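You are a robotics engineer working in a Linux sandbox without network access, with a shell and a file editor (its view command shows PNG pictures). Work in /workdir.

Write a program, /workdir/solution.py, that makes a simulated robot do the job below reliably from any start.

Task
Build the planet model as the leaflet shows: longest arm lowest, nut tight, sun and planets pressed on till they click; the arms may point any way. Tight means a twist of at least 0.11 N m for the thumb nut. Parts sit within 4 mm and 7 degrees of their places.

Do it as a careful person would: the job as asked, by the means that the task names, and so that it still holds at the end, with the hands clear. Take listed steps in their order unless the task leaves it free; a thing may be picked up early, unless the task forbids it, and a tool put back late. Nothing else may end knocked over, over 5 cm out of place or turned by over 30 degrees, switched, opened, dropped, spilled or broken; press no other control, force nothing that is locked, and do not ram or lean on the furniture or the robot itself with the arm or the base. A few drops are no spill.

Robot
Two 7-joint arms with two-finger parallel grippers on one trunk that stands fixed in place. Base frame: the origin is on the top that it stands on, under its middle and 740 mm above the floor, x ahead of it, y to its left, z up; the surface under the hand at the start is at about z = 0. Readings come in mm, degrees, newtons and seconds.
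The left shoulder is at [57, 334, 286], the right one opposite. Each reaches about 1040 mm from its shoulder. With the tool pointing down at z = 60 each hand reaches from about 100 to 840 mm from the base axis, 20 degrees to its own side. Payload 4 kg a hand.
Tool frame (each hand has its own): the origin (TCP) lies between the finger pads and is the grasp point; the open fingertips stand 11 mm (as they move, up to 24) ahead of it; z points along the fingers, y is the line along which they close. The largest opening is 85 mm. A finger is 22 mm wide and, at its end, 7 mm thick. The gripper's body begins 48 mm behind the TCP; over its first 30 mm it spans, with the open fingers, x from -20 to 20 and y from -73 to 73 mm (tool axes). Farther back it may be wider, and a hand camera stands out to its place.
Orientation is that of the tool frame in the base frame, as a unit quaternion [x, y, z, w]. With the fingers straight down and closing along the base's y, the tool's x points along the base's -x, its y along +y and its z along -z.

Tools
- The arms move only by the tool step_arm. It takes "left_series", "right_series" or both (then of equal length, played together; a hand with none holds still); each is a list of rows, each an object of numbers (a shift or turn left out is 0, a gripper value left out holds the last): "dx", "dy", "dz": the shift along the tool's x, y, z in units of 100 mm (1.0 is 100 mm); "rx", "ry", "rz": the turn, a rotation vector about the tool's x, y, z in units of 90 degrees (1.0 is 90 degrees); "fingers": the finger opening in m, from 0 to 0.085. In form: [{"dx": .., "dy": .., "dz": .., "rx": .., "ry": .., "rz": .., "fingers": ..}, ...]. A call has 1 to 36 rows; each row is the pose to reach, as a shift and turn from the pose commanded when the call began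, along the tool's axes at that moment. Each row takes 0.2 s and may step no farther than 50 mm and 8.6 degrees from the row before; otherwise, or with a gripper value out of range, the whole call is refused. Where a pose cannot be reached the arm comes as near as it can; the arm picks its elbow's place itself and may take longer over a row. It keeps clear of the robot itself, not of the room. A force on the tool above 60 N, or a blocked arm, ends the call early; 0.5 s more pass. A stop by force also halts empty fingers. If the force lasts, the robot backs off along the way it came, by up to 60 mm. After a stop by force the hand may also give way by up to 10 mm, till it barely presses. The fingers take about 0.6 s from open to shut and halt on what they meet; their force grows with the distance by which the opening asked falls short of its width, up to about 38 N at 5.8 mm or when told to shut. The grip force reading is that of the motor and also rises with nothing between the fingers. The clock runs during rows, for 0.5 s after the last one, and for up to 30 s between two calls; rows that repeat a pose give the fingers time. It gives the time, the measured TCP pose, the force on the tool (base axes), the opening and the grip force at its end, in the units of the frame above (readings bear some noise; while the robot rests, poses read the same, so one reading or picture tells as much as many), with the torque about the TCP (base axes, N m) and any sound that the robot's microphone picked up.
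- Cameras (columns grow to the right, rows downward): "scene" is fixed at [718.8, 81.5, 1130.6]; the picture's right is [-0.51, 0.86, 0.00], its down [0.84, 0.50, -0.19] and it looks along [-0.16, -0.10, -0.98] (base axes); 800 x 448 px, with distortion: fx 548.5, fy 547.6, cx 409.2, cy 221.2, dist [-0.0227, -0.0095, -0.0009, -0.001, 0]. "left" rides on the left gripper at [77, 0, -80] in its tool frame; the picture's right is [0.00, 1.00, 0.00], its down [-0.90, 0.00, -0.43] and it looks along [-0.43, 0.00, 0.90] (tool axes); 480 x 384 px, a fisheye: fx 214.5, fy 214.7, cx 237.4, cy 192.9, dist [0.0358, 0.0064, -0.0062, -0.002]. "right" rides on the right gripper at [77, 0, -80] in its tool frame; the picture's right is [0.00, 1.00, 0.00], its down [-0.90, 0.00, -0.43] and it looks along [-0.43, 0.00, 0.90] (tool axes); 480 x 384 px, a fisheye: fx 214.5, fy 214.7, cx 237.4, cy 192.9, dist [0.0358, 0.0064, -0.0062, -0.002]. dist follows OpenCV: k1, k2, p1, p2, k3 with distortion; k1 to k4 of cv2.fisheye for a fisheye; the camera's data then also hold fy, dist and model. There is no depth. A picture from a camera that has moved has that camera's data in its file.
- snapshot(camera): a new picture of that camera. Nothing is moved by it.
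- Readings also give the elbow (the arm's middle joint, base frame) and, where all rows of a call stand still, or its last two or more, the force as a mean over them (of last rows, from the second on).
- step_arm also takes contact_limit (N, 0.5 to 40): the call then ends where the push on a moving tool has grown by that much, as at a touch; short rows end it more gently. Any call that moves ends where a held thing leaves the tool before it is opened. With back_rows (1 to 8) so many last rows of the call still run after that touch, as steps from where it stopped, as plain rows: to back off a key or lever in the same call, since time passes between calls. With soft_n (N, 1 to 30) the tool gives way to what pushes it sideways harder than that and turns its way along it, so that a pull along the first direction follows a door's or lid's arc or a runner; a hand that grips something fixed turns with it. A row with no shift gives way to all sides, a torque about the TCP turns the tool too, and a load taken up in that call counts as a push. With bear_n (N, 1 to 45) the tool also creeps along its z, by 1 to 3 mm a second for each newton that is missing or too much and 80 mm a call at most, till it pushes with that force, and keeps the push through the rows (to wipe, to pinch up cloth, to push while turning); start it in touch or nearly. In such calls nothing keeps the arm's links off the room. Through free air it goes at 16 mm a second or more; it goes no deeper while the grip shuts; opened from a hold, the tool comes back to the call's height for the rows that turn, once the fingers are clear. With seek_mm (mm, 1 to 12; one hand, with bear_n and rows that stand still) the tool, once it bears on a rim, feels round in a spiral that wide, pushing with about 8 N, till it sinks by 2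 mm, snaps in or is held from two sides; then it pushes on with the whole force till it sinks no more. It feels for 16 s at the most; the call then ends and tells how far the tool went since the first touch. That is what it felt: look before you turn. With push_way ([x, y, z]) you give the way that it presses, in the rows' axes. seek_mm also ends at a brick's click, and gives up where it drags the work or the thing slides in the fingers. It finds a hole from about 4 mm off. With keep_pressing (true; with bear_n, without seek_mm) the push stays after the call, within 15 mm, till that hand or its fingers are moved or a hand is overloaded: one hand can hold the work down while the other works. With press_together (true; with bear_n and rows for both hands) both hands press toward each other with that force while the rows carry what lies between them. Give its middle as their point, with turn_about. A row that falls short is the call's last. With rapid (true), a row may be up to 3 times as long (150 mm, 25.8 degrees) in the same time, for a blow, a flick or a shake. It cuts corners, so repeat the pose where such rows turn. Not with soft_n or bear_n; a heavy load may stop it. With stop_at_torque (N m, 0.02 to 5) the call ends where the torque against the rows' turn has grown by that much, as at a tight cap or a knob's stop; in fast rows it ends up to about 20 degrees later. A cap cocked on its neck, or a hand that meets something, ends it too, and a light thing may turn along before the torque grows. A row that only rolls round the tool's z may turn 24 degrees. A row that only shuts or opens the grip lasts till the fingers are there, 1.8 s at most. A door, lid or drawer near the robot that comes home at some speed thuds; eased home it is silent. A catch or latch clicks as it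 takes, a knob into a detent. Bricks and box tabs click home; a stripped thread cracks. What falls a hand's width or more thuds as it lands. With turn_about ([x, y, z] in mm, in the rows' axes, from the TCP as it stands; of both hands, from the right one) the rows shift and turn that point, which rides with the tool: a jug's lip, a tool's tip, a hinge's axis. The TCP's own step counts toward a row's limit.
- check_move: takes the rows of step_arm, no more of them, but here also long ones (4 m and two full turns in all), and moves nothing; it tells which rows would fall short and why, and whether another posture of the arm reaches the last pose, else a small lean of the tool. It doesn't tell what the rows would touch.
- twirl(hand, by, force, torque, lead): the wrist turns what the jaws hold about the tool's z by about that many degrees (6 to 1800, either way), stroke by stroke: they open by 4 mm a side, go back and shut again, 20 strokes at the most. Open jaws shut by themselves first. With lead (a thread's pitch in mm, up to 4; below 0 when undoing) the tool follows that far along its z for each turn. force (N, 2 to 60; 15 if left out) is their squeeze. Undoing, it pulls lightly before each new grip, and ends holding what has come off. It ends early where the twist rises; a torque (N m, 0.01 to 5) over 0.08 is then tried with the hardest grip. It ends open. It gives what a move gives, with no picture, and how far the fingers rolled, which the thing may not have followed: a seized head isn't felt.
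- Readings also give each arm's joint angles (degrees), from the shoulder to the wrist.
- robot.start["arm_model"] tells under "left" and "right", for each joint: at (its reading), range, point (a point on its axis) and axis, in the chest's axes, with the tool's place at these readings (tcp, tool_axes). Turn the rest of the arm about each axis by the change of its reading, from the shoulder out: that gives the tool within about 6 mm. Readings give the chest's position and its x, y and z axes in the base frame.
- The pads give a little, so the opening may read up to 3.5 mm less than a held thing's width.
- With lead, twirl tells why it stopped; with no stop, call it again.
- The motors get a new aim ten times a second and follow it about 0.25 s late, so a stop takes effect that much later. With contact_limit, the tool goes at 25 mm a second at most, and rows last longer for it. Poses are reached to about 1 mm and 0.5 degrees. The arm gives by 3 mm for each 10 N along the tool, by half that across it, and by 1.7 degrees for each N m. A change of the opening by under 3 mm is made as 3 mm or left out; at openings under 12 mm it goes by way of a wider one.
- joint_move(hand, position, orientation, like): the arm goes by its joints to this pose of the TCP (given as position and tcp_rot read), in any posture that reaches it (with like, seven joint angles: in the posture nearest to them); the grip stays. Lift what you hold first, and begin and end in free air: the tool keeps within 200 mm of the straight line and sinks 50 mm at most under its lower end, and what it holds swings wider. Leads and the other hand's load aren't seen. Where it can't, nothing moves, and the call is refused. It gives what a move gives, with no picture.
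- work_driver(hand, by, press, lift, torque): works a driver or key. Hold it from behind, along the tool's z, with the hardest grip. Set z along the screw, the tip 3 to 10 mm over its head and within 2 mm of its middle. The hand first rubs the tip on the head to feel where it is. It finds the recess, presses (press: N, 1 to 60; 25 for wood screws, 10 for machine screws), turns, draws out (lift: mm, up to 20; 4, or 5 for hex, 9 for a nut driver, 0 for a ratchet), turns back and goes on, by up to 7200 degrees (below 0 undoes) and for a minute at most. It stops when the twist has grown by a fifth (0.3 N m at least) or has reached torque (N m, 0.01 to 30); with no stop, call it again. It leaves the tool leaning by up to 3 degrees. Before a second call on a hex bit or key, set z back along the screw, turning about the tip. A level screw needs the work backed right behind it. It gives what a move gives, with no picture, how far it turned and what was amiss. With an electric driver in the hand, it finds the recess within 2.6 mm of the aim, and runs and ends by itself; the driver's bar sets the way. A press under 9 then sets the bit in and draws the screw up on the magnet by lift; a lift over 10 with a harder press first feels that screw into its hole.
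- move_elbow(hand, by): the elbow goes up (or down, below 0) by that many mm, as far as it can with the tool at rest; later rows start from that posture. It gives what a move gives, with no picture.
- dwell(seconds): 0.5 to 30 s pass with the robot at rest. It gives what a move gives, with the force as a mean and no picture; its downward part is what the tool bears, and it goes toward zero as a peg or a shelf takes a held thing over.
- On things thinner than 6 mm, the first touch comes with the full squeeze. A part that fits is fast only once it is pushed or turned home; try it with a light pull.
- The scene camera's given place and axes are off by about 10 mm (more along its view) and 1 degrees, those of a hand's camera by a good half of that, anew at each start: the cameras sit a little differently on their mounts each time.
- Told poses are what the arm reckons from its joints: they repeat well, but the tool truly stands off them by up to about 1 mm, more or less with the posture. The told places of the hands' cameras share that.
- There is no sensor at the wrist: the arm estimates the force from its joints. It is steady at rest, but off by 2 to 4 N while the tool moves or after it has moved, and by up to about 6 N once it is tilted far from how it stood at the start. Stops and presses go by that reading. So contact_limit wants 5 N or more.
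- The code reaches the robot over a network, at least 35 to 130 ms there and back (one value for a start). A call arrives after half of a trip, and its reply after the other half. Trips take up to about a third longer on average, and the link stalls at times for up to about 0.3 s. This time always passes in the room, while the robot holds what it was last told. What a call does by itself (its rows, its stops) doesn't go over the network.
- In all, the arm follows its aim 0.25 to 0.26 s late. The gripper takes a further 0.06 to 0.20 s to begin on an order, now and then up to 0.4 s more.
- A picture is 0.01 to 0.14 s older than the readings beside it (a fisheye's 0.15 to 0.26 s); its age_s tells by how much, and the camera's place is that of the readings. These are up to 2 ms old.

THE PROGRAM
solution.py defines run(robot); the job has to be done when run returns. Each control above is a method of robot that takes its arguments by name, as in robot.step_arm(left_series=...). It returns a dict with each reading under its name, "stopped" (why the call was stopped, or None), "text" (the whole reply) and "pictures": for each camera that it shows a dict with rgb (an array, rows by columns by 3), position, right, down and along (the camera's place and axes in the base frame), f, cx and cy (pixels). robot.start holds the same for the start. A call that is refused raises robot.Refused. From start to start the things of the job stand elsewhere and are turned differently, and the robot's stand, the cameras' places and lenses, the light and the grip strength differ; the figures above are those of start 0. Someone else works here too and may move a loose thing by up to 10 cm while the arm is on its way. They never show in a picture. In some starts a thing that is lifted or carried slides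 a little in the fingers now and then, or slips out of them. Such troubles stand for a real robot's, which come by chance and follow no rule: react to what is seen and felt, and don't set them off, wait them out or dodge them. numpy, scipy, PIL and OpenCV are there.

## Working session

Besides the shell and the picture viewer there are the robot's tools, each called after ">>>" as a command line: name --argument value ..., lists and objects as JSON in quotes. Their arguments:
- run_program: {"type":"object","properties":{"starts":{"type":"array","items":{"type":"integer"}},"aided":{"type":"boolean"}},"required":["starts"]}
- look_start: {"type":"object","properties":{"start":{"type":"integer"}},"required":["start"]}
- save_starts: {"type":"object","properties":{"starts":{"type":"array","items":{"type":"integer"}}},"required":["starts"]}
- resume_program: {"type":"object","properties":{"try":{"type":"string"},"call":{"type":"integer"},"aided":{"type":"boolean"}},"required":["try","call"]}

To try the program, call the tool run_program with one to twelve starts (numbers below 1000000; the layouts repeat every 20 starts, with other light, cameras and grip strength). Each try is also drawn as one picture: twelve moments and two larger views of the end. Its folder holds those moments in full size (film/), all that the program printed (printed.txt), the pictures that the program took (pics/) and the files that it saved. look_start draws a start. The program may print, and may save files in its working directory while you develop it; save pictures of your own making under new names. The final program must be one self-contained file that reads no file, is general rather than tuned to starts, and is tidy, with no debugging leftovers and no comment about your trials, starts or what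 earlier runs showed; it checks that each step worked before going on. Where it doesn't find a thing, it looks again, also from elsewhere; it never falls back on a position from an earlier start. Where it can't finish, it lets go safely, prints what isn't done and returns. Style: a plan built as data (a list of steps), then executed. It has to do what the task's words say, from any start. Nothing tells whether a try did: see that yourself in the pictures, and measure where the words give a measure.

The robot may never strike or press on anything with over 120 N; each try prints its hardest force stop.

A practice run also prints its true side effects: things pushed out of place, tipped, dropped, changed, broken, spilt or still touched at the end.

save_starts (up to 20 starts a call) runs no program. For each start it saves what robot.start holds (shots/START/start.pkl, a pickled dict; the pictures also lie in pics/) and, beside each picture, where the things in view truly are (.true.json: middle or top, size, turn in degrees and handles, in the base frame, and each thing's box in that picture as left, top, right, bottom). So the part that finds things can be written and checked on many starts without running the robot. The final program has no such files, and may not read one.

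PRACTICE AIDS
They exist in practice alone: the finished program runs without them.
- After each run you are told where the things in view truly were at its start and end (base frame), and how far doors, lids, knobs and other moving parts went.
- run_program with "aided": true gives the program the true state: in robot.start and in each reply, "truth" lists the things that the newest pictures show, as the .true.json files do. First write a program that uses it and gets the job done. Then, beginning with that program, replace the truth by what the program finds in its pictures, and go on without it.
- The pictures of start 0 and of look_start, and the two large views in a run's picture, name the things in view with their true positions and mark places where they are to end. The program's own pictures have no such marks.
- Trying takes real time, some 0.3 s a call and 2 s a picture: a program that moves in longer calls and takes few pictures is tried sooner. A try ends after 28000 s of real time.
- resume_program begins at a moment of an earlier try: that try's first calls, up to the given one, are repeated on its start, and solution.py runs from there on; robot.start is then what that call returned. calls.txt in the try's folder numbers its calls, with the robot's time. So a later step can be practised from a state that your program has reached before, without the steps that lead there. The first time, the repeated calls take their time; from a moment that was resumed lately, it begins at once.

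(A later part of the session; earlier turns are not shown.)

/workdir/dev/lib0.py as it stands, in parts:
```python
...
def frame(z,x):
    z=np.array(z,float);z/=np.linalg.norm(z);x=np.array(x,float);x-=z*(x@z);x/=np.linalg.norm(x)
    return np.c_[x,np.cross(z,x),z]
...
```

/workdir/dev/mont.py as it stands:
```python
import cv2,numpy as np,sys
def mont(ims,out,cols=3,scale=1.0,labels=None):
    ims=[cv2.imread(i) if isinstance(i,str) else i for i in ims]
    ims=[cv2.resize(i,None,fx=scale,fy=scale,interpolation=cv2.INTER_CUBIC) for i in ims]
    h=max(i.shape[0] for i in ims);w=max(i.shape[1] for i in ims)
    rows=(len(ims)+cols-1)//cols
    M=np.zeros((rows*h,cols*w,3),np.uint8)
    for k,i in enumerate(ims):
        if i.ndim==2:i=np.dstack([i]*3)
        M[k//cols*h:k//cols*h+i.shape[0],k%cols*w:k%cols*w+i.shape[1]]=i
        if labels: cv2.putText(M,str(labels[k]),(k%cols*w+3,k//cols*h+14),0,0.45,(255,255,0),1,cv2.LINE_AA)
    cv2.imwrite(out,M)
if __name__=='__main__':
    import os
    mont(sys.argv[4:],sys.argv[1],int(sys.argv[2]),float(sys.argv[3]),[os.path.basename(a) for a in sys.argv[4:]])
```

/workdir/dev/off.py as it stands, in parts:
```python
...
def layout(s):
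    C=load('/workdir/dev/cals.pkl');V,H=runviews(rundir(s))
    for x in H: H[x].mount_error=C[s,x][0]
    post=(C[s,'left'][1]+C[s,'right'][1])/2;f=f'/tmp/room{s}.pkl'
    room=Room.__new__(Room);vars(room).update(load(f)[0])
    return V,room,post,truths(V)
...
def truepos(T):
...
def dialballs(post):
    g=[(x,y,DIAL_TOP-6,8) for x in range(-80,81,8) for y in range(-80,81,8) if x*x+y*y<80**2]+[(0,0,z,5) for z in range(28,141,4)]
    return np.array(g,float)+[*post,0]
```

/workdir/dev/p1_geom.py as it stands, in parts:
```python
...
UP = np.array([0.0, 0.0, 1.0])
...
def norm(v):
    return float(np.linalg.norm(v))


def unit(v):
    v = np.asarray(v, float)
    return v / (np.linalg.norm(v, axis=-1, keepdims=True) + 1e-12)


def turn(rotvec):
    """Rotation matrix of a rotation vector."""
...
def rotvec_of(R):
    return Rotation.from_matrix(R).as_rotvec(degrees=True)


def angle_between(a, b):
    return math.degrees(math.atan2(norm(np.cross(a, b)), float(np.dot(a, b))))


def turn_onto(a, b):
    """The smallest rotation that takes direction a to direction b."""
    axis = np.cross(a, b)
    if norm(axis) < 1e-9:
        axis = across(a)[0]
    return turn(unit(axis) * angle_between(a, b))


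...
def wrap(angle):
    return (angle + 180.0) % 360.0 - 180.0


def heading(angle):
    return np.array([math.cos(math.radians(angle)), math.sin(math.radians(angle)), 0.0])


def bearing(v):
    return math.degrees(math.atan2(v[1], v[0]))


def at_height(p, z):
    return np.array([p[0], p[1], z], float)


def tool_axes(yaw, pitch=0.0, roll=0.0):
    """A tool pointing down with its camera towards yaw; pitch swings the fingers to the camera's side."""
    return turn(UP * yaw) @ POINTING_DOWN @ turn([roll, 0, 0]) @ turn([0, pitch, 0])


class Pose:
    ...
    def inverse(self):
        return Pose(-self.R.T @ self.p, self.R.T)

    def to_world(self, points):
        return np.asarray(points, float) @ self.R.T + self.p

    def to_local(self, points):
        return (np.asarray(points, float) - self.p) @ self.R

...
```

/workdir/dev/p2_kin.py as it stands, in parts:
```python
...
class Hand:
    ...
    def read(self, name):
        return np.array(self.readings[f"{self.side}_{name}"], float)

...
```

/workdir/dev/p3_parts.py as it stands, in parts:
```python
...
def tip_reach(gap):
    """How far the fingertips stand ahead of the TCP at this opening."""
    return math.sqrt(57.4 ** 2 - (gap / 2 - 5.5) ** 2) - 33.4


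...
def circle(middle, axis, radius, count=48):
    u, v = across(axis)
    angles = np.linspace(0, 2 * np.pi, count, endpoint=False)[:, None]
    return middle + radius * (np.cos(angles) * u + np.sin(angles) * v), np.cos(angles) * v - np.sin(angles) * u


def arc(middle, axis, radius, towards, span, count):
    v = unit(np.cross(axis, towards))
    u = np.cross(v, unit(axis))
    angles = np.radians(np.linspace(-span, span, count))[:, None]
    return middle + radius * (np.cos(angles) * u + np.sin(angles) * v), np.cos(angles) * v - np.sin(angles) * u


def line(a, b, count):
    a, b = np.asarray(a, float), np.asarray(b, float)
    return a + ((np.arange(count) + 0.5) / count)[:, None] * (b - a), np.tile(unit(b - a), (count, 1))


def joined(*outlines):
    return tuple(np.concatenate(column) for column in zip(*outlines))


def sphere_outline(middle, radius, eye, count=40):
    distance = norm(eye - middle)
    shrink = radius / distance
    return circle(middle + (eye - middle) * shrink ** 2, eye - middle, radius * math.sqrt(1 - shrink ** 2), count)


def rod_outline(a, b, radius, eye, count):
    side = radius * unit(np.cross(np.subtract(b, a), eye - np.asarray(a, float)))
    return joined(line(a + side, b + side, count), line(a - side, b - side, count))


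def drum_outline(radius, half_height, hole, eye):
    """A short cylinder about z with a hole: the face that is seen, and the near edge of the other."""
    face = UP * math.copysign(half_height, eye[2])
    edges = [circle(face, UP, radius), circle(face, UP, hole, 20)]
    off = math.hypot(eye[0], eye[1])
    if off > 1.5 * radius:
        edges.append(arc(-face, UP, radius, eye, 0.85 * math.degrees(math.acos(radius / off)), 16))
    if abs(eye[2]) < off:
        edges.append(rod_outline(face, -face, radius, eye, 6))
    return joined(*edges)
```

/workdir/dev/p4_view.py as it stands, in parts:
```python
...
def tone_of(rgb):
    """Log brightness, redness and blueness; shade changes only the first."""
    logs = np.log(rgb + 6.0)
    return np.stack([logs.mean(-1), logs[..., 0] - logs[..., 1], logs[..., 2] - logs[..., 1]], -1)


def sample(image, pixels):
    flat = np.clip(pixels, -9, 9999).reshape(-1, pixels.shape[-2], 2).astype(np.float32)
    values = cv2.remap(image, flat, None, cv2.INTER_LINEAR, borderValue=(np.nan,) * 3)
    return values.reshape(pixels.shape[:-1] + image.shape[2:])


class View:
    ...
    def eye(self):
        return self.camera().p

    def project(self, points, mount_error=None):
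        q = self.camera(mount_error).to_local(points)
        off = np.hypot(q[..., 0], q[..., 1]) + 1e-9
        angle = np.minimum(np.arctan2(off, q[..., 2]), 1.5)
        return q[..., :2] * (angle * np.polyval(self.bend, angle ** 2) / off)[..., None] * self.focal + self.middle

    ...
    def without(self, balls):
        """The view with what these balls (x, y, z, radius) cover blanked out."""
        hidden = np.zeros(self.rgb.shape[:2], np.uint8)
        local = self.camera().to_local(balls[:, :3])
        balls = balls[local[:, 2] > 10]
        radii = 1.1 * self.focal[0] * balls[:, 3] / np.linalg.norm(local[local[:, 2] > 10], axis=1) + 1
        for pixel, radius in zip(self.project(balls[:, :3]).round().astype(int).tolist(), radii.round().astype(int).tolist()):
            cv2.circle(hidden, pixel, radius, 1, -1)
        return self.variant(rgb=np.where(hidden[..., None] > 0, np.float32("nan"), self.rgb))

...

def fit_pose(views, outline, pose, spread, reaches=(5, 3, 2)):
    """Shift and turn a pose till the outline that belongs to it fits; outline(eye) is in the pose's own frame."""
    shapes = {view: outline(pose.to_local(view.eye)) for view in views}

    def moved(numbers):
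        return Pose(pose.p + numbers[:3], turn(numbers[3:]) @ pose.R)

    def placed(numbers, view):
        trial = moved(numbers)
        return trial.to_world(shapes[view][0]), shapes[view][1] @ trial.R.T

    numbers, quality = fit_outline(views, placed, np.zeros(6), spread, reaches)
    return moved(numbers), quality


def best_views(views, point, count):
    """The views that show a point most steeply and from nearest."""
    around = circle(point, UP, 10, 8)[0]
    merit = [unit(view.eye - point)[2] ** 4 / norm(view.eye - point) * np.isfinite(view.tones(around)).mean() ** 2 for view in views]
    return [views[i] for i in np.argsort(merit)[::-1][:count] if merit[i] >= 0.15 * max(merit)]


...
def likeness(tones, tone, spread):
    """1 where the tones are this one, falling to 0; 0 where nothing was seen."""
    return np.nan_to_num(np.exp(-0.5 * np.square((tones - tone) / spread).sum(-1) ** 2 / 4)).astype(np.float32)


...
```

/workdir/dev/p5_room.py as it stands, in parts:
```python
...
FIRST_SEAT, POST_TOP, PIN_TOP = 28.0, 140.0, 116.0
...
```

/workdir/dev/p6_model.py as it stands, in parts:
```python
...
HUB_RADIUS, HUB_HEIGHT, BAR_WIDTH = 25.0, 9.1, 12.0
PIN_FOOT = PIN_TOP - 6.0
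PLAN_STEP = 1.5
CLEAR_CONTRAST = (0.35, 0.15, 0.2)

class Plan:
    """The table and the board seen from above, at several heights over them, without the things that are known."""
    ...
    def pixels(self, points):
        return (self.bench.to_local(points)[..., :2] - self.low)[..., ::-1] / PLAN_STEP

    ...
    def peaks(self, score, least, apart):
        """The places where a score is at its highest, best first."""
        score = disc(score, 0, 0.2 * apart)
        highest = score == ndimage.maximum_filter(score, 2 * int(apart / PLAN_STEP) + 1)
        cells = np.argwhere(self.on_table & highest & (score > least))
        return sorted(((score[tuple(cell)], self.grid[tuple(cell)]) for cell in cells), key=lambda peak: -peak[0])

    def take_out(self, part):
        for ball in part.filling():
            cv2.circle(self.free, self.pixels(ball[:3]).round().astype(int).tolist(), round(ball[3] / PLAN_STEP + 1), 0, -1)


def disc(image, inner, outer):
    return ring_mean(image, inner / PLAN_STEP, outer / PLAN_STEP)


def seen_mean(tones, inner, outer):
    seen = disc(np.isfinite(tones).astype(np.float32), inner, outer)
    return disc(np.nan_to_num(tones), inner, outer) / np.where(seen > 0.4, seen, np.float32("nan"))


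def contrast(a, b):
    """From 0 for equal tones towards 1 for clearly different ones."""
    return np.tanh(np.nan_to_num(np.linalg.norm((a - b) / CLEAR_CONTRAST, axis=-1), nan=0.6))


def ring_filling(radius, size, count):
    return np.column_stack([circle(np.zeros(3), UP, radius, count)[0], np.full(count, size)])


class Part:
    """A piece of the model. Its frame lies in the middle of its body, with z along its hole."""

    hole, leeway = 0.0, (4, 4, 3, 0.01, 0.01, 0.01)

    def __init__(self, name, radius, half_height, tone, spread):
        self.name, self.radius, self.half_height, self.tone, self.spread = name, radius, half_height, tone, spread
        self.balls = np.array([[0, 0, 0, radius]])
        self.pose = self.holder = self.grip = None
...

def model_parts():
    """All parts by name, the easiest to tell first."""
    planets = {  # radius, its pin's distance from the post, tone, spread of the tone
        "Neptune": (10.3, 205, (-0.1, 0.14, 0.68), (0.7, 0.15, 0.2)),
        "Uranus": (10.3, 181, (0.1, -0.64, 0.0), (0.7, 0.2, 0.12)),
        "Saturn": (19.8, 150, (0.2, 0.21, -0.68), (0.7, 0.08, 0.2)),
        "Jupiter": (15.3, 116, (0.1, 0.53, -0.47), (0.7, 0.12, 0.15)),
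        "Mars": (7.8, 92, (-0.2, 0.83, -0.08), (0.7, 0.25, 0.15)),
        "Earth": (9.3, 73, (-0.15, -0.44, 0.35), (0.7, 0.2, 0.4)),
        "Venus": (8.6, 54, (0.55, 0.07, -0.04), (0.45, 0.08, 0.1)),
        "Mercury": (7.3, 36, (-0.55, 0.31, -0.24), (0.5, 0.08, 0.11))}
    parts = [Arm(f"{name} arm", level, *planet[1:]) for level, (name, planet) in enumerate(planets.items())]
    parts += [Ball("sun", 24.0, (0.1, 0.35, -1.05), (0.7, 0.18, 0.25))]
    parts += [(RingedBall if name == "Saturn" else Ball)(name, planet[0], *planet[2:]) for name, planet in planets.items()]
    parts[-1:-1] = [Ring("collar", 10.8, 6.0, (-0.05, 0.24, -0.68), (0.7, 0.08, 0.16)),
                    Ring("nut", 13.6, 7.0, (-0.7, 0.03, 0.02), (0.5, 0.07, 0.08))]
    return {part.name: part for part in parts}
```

View /tmp/a.png

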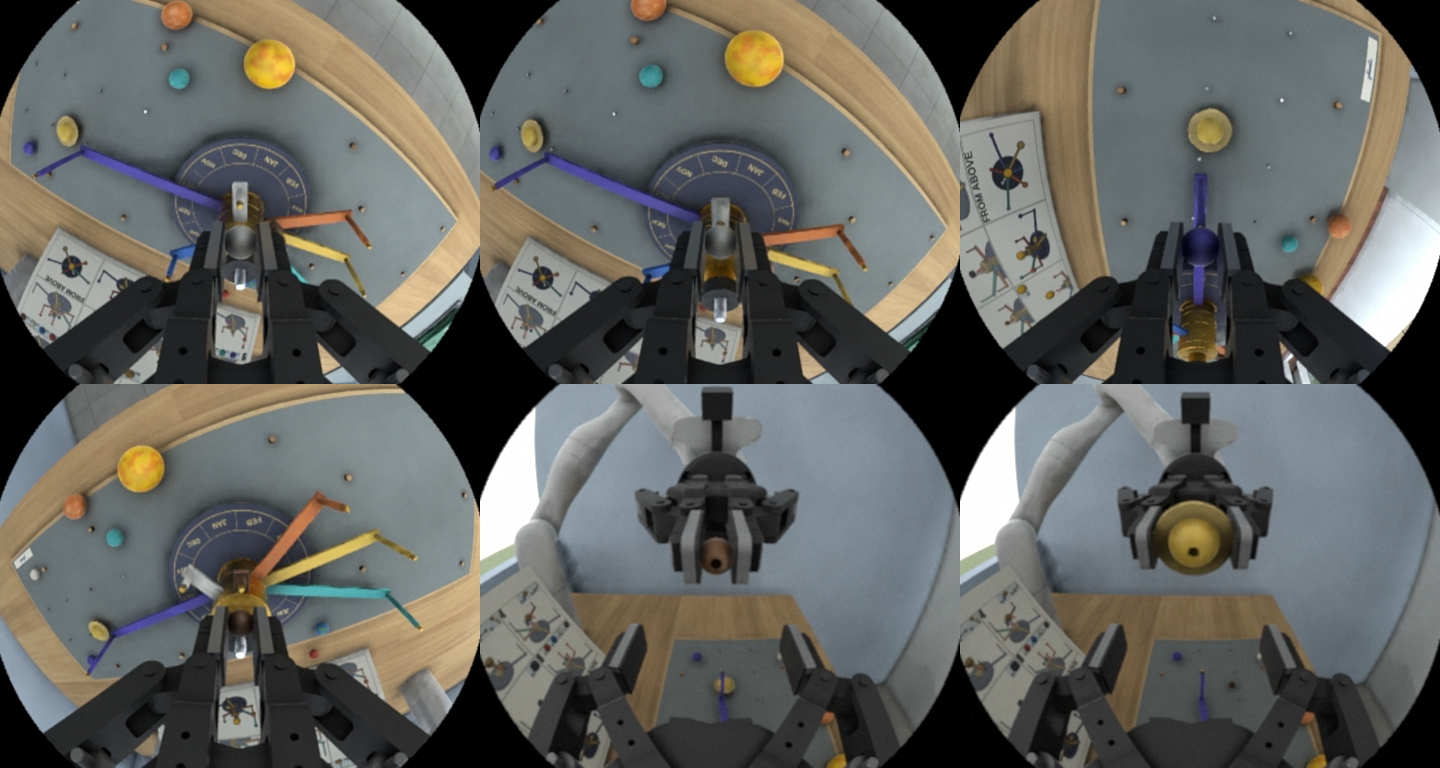

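```bash
cd /workdir/dev; python3 - <<'E'
s=open('p3_parts.py').read()
s=s[:s.index("def drum_outline")]+'''def drum_outline(radius, half_height, hole, eye):
    """A short cylinder about z with a hole: the face that is seen and the near edge of the other, or its side."""
    face, off = UP * math.copysign(half_height, eye[2]), math.hypot(eye[0], eye[1])
    near = [arc(end, UP, radius, eye, 0.85 * math.degrees(math.acos(radius / off)), 16) for end in (-face, face) if off > 1.5 * radius]
    sides = [rod_outline(face, -face, radius, eye, 8)] if abs(eye[2]) < off else []
    if abs(eye[2]) < 0.35 * off:
        return joined(*near, *sides)
    return joined(circle(face, UP, radius), circle(face, UP, hole, 20), *near[:1], *sides)
'''
open('p3_parts.py','w').write(s)

s=open('p4_view.py').read()
s=s.replace('''def fit_pose(views, outline, pose, spread, reaches=(5, 3, 2)):
    """Shift and turn a pose till the outline that belongs to it fits; outline(eye) is in the pose's own frame."""''','''def fit_pose(views, outline, pose, spread, reaches=(5, 3, 2), axes=np.eye(3)):
    """Shift and turn a pose along these axes till its outline fits; outline(eye) is in the pose's own frame."""''')
s=s.replace("return Pose(pose.p + numbers[:3], turn(numbers[3:]) @ pose.R)","return Pose(pose.p + axes @ numbers[:3], turn(axes @ numbers[3:]) @ pose.R)")
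s=s.replace("""        balls = balls[local[:, 2] > 10]
        radii = 1.1 * self.focal[0] * balls[:, 3] / np.linalg.norm(local[local[:, 2] > 10], axis=1) + 1
""","""        balls, local = balls[local[:, 2] > 10], local[local[:, 2] > 10]
        radii = 1.1 * self.focal[0] * balls[:, 3] / np.linalg.norm(local, axis=1) + 1
""")
open('p4_view.py','w').write(s)

s=open('p6_model.py').read()
a=s.index("class Part:");b=s.index("def model_parts")
s=s[:a]+'''def seen_share(views, points, tone, spread):
    """How much these points have a tone in the views, and the share of them that is visible."""
    tones = np.concatenate([view.tones(points(view.eye)) for view in views])
    visible = np.isfinite(tones[:, 0])
    return likeness(tones, tone, spread).sum() / max(visible.sum(), 1), visible.mean()


class Part:
    """A piece of the model. Its frame lies in the middle of its body, with z along its hole."""

    hole, leeway, least_sure = 0.0, (4, 4, 3, 0.01, 0.01, 0.01), 0.27
    leeway_in_hand = (0.5, 0.15, 1.5, 0.01, 0.01, 0.01)

    def __init__(self, name, radius, half_height, tone, spread):
        self.name, self.radius, self.half_height, self.tone, self.spread = name, radius, half_height, tone, spread
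        self.balls, self.depth = np.array([[0, 0, 0, radius]]), min(half_height - 1.5, 9.0)
        self.pose = self.holder = self.grip = self.width = None
        self.mounted, self.not_at, self.poor_grips = False, [], []

    def filling(self, pose=None):
        """Balls (x, y, z, radius) that fill the part."""
        return np.column_stack([(pose or self.pose).to_world(self.balls[:, :3]), self.balls[:, 3]])

    def colour(self, views, pose):
        """How much of the part's colour is at a pose, and how much of that place the views show."""
        return seen_share(views, lambda eye: circle(pose.p, eye - pose.p, 0.55 * self.radius, 16)[0], self.tone, self.spread)

    def match(self, plan):
        """How much each place of the plan has this part's colour and hole, and differs from all that is round it."""
        tones = plan.tones(min((9, 13, 24), key=lambda height: abs(height - self.half_height * (2 if self.hole else 1))))
        body = (self.hole and self.hole + 1.5, 0.8 * self.radius)
        inside, near = seen_mean(tones, *body), seen_mean(tones, 0, 2)
        shifts = circle(np.zeros(3), UP, (self.radius + 3.5) / PLAN_STEP, 12)[0][:, :2].round().astype(int)
        apart = np.sort([contrast(np.roll(near, shift, (0, 1)), inside) for shift in shifts], 0)[1:4].mean(0)
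        blurred = 0.85 * likeness(tones, 0.65 * np.array(self.tone), self.spread) * (self.radius < 10)
        score = disc(np.maximum(likeness(tones, self.tone, self.spread), blurred), *body) * apart
        return score * np.clip(0.6 + 0.6 * np.nan_to_num(inside - near)[..., 0], 0.6, 1) if self.hole else score

    def candidates(self, plan):
        return [(score, Pose(spot + UP * self.half_height)) for score, spot in plan.peaks(self.match(plan), 0.2, self.radius)]

    def ways_to_lie(self, pose):
        return [pose]

    def fit_once(self, views, pose, reaches):
        return fit_pose(views, self.outline, pose, self.leeway, reaches)

    def fit(self, views, pose):
        """The part's pose from its outline, beginning with each way in which it may lie there."""
        best, chosen = 0.0, pose
        for guess in self.ways_to_lie(pose):
            fitted, quality = self.fit_once(views, guess, (6, 4, 2.5))
            if quality > best + 0.02:
                best, chosen = quality, fitted
            if best > 0.85:
                break
        return self.fit_once(views, chosen, (2.5, 1.5))

    def search(self, plan):
        """The likeliest pose in a plan, or None."""
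        sure, chosen = self.least_sure, None
        candidates = [entry for entry in self.candidates(plan) if all(norm(entry[1].p - spot) > 10 for spot in self.not_at)]
        for score, rough in candidates[:4]:
            if score > sure:
                pose, quality = self.fit(best_views(plan.views, rough.p, 3), rough)
                if score * quality > sure:
                    sure, chosen = score * quality, pose
        return chosen

    def fit_in_hand(self, views):
        """Correct how the part sits between the fingers, from views of the hand's own camera at one pose."""
        tool = views[0].tool
        pose, quality = fit_pose(views, self.outline, tool @ self.grip, self.leeway_in_hand, (6, 4, 2.5, 1.5), tool.R)
        if quality > 0.3:
            self.grip = tool.inverse() @ pose
        return quality

    def hole_axes(self):
        return [self.pose.R[:, 2]]

    def grips(self):
        """Ways to take the part as (cost, the tool's pose, width): across its hole, and as nearly along it as can be."""
        for axis in self.hole_axes():
            tipped = np.add.outer([bearing(axis), bearing(-axis)], [0, -12, 12, -25, 25, -45, 45]).ravel()
            for yaw, pitch in itertools.product(range(0, 360, 15) if axis[2] > 0.97 else tipped, GRIP_PITCHES):
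                R = tool_axes(yaw, pitch)
                left_over = angle_between(axis, -R[:, 2]) + 60 * abs(axis @ R[:, 1])
                for depth, offset in itertools.product(sorted({self.depth, min(self.depth, 3.5)}), (0, -3, 3, -6, 6)):
                    tcp = self.pose.p - R @ [offset, 0, tip_reach(2 * self.radius) - depth]
                    cost = left_over + 0.25 * abs(pitch) + 0.25 * offset ** 2 + 1.5 * (self.depth - depth)
                    yield cost, Pose(tcp, R), 2 * self.radius


class Ball(Part):
    """The socket opens towards -z."""

    def __init__(self, name, radius, tone, spread, socket=2.3):
        super().__init__(name, radius, radius - 0.3, tone, spread)
        self.body, self.socket = radius, socket

    def outline(self, eye):
        return sphere_outline(np.zeros(3), self.radius, eye)

    def find_socket(self, views, middle):
        """The direction from the ball's middle to a dark spot of the socket's size, or None where none is seen."""
        number = np.arange(1500) + 0.5
        height, angle = 1 - number / 750, number * math.pi * (3 - math.sqrt(5))
        directions = np.column_stack([np.sqrt(1 - height ** 2) * np.cos(angle), np.sqrt(1 - height ** 2) * np.sin(angle), height])
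        apart = np.arccos(np.clip(directions @ directions.T, -1, 1)) * self.body / self.socket
        spot, round_it, points = apart < 0.75, (apart > 1.3) & (apart < 2.0), middle + self.body * directions
        darkness, weights = np.zeros(len(points)), np.full(len(points), 0.05)
        for view in views:
            facing = (unit(view.eye - points) * directions).sum(1)
            light = tone_of(sample(view.whole if self.holder else view.rgb, view.project(points)))[:, 0]
            seen = np.isfinite(light) & (facing > 0.25)
            inside, outside = (area @ np.where(seen, light, 0) / np.maximum(area @ seen.astype(float), 1) for area in (spot, round_it))
            weight = facing.clip(0) ** 2 * (spot @ seen.astype(float) > 0.7 * spot.sum(1))
            darkness, weights = darkness + weight * (outside - inside), weights + weight
        darkness /= weights
        self.dark = darkness.max()
        if darkness.max() < 0.4:
            return None
        return unit(((darkness - 0.7 * darkness.max()).clip(0) * (apart[darkness.argmax()] < 1.5)) @ directions)


class RingedBall(Ball):
    """Saturn: the radius is that of the ring."""

    leeway, leeway_in_hand = (4, 4, 3, 10, 10, 0.01), (0.5, 0.15, 1.5, 0.01, 0.01, 0.01)

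    def __init__(self, name, radius, tone, spread):
        super().__init__(name, radius, tone, spread)
        self.body, self.half_height = 12.0, 11.7
        self.balls = np.concatenate([[[0, 0, 0, self.body]], ring_filling(radius - 2.5, 2.5, 24)])

    def outline(self, eye):
        rim = arc(np.zeros(3), UP, self.radius, eye, 180 if abs(unit(eye)[2]) > 0.65 else 135, 48)
        return joined(rim, arc(np.zeros(3), eye, self.body, UP * eye[2] + 1e-3, 75, 16))

    def ways_to_lie(self, pose):
        return [pose] + [Pose(pose.p, turn(25 * heading(angle))) for angle in range(0, 360, 60)]


class Ring(Part):
    hole, leeway, least_sure = 4.5, (4, 4, 3, 12, 12, 12), 0.13
    leeway_in_hand = (0.7, 0.15, 1.5, 0.5, 4, 0.01)

    def __init__(self, name, radius, half_height, tone, spread):
        super().__init__(name, radius, half_height, tone, spread)
        self.balls = ring_filling(radius - half_height + 1, half_height, 10)

    def outline(self, eye):
        return drum_outline(self.radius, self.half_height, self.hole, eye)

    def ways_to_lie(self, pose):
        leaning = [Pose(pose.p + UP * 2, turn(30 * heading(angle))) for angle in range(0, 360, 45)]
        on_edge = [Pose(pose.p + UP * (self.radius - self.half_height), turn(90 * heading(angle))) for angle in range(0, 180, 30)]
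        return [pose] + leaning + on_edge

    def fit_once(self, views, pose, reaches):
        """The fit counts for less where the hole would have to show dark and doesn't."""
        pose, quality = super().fit_once(views, pose, reaches)
        dark = []
        for view in views:
            facing = unit(pose.to_local(view.eye))[2]
            face = pose.to_world(UP * math.copysign(self.half_height, facing))
            hole, rim = (view.tones(circle(face, pose.R[:, 2], radius, 12)[0])[:, 0].mean() for radius in (2, 7.5))
            dark.append(np.clip((rim - hole) / 0.4, 0, 1) if abs(facing) > 0.4 else 0.6)
        return pose, quality * (0.5 + 0.5 * np.mean(np.nan_to_num(dark, nan=0.6)))

    def hole_axes(self):
        return [axis for axis in (self.pose.R[:, 2], -self.pose.R[:, 2]) if axis[2] > -0.3]


class Arm(Part):
    """The bar runs along x; at its end the riser carries the pin for the planet."""

    hole, leeway, least_sure = 4.5, (4, 4, 4, 8, 8, 4), 0.18
    leeway_in_hand = (2, 0.5, 1.5, 2, 5, 2)

    def __init__(self, name, level, reach, tone, spread):
        super().__init__(name, HUB_RADIUS, HUB_HEIGHT / 2, (0.1, 0.25, -0.76), (0.7, 0.08, 0.15))
        self.reach, self.bar_tone, self.bar_spread = reach, tone, spread
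        self.seat = FIRST_SEAT + (level + 0.5) * HUB_HEIGHT
        self.pin = np.array([reach, 0, PIN_TOP - self.seat])
        bar = [(x, y, 0, 3) for x in np.arange(reach + 3, HUB_RADIUS, -5) for y in (-3, 3)]
        riser = [(reach, 0, z, 3) for z in np.arange(self.pin[2] - 3, 3, -4)]
        self.balls = np.concatenate([ring_filling(20.5, 4.5, 22), ring_filling(12, 4.5, 10), bar, riser])

    def bar_outline(self, eye, start):
        end = self.reach + 5
        return joined(*(line((start, y, z), (end, y, z), int(min(end - start, 100) / 3))
                        for y in (-6, 6) for z in [-2.5 if eye[1] * y > 36 else 2.5]))

    def outline(self, eye):
        return joined(drum_outline(HUB_RADIUS, self.half_height, self.hole, eye), self.bar_outline(eye, HUB_RADIUS + 3))

    def pin_outline(self, eye):
        foot, cap, root = self.pin - UP * 6, self.pin - UP * 2, at_height(self.pin, max(4, self.pin[2] - 50))
        return joined(rod_outline(root, foot, 3, eye, 20), rod_outline(foot + UP, cap, 2, eye, 4),
                      arc(cap, eye - cap, 2, UP, 70, 7), self.bar_outline(eye, max(HUB_RADIUS + 3, self.reach - 30)))

    def bar_colour(self, views, pose):
        bar = pose.to_world(line((HUB_RADIUS + 3, 0, 2.5), (self.reach + 4, 0, 2.5), 30)[0])
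        return seen_share(views, lambda eye: bar, self.bar_tone, self.bar_spread)

    def ways_to_lie(self, pose):
        return [pose] + [Pose(at_height(pose.p, height), turn(14 * heading(angle)) @ pose.R)
                         for height in (11, 19) for angle in range(0, 360, 90)]

    def bar_scores(self, tones_at, hub):
        """For each whole degree of heading, how much a bar of this arm's colour stands out there."""
        lines = np.array([[(x, y, 0) for x in np.linspace(HUB_RADIUS + 4, self.reach + 4, 30)] for y in (-3, 3, -10, 10)])
        seen = tones_at(hub + np.array([lines @ turn(UP * angle).T for angle in range(360)]))
        edges = likeness(seen[:, :2], self.bar_tone, self.bar_spread) * contrast(seen[:, :2], seen[:, 2:]) ** 2
        return np.sqrt(edges.mean(-1).prod(1))

    def candidates(self, plan):
        """Brass hubs, each with the headings in which this arm's bar may leave it."""
        tones, found = seen_mean(plan.tones(9), 0, 1), []
        for score, spot in plan.peaks(self.match(plan), 0.25, HUB_RADIUS):
            bar = self.bar_scores(lambda points: sample(tones, plan.pixels(points)), spot)
            for angle in np.flatnonzero((bar == ndimage.maximum_filter1d(bar, 31, mode="wrap")) & (bar > 0.15)):
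                found.append((score * bar[angle], Pose(spot + UP * self.half_height, turn(UP * angle))))
        return sorted(found, key=lambda entry: -entry[0])

    def grips(self):
        """By the bar with the camera over the hub, or by the hub's rim; the tool follows the arm's tilt if it can."""
        tilt = rotvec_of(turn_onto(self.pose.R[:, 2], UP))
        places = [(abs(x - 45) / 2, (x, 0, 0), 180, BAR_WIDTH) for x in (45, 40, 55, 70) if x < self.reach - 25]
        places += [(self.reach / 4 + abs(yaw) / 15, (0, 0, 0), yaw, 2 * HUB_RADIUS) for yaw in range(-180, 180, 15)]
        for (cost, place, yaw, width), level, depth in itertools.product(places, (0, 0.5, 1), (3.5, 2.5, 1.5)):
            R = turn(level * tilt) @ self.pose.R @ tool_axes(yaw)
            tcp = self.pose.to_world(place) - R[:, 2] * (tip_reach(width) - depth)
            yield cost + level * norm(tilt) + 8 * (3.5 - depth), Pose(tcp, R), width


'''+s[b:]
s=s.replace("PLAN_STEP = 1.5\n","GRIP_PITCHES = (0, -10, 10, -20, 20, -32, 32, -45, 45, 60)\nPLAN_STEP = 1.5\n")
s=s.replace("(0.7, 0.18, 0.25))]","(0.7, 0.18, 0.25), socket=4.0)]")
s=s.replace('''    def take_out(self, part):''','''    def pegs(self):
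        """Small things that stand on the mat, as balls."""
        tones = self.tones(4)
        middle, round_it = seen_mean(tones, 0, 2), seen_mean(tones, 6.5, 9.5)
        score = contrast(middle, round_it) * np.isfinite(middle[..., 0]) * disc(likeness(tones, (-0.15, 0, 0), (0.5, 0.08, 0.08)), 6.5, 9.5) ** 3
        return np.reshape([[*(spot + UP * 4), 4.0] for _, spot in self.peaks(score, 0.4, 6) if spot[2] > 0], (-1, 4))

    def take_out(self, part):''')
open('p6_model.py','w').write(s)
E
cat > tdet.py <<'E'
exec(open('off.py').read())
res={}
for s in map(int,sys.argv[1:]):
    t0=time.time();V,room,post,T=layout(s);P=truepos(T);parts=model_parts();line_=[]
    for group in ([p for p in parts.values() if isinstance(p,Arm)],[p for p in parts.values() if not isinstance(p,Arm)]):
      plan=Plan(V,room,np.concatenate([dialballs(post)]+[p.filling() for p in parts.values() if p.pose]),post,700)
      for p in group:
        p.pose=p.search(plan)
        if not p.pose: line_.append(f'{p.name}:NONE');continue
        plan.take_out(p);res[s,p.name]=(p.pose.p,p.pose.R,0);tilt=angle_between(p.pose.R[:,2],UP)
        e=norm((p.pose.p-P[p.name][0])[:2]) if p.name in P else 0
        dy=wrap(bearing(p.pose.R[:,0])-P[p.name][1]) if isinstance(p,Arm) and p.name in P else 0
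        dt=tilt-P[p.name][2] if p.name in P and type(p)is not Ball else 0
        if e>4 or abs(dy)>3 or abs(dt)>8: line_.append(f'{p.name}:e{e:.0f} y{dy:.0f} t{dt:.0f}')
        if p.name=='nut' and tilt>8: line_.append(f'nut tilt {tilt:.0f}')
        if isinstance(p,Ball):
            d=p.find_socket(best_views(V,p.pose.p,3),p.pose.p)
            if p.dark>0.25: line_.append(f'{p.name} socket {p.dark:.2f} {d if d is None else round(angle_between(-d,UP))}')
    res[s,'pegs']=plan.pegs()
    print(s,round(time.time()-t0),len(res[s,'pegs']),'; '.join(line_))
pickle.dump(res,open(f'/tmp/det{sys.argv[1]}.pkl','wb'))
E
python3 tdet.py 0 1 2 3 4 5 6 7 8 9 > /tmp/o1 & python3 tdet.py 10 11 12 13 14 15 16 17 18 19 > /tmp/o2; wait; cat /tmp/o1 /tmp/o2
```

```text
0 17 8 
1 19 4 
2 17 5 
3 18 6 collar:e2 y0 t9; Mercury socket 0.75 128
4 18 7 nut tilt 34
5 20 7 
6 21 7 
7 20 4 
8 18 6 
9 21 8 Uranus socket 0.54 152
10 16 5 Venus socket 0.74 153
11 17 6 Saturn:e2 y0 t12
12 17 8 Jupiter arm:e9 y0 t1; nut:NONE
13 16 7 sun socket 1.30 123
14 19 7 Jupiter arm:e1 y-0 t13; Earth socket 0.51 154; Venus socket 0.45 149; collar:e3 y0 t16; Mercury socket 0.69 106
15 18 5 Uranus socket 0.81 152
16 22 8 Jupiter socket 0.84 154; collar:e1 y0 t15; nut tilt 112
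17 18 4 
18 19 7 Neptune arm:e7 y0 t2; sun socket 0.68 159; Venus socket 0.52 151; Mercury socket 0.36 None
19 20 7 Venus arm:e5 y1 t3; Mercury arm:e1 y-3 t1; sun socket 0.74 155; collar:e1 y0 t12
```

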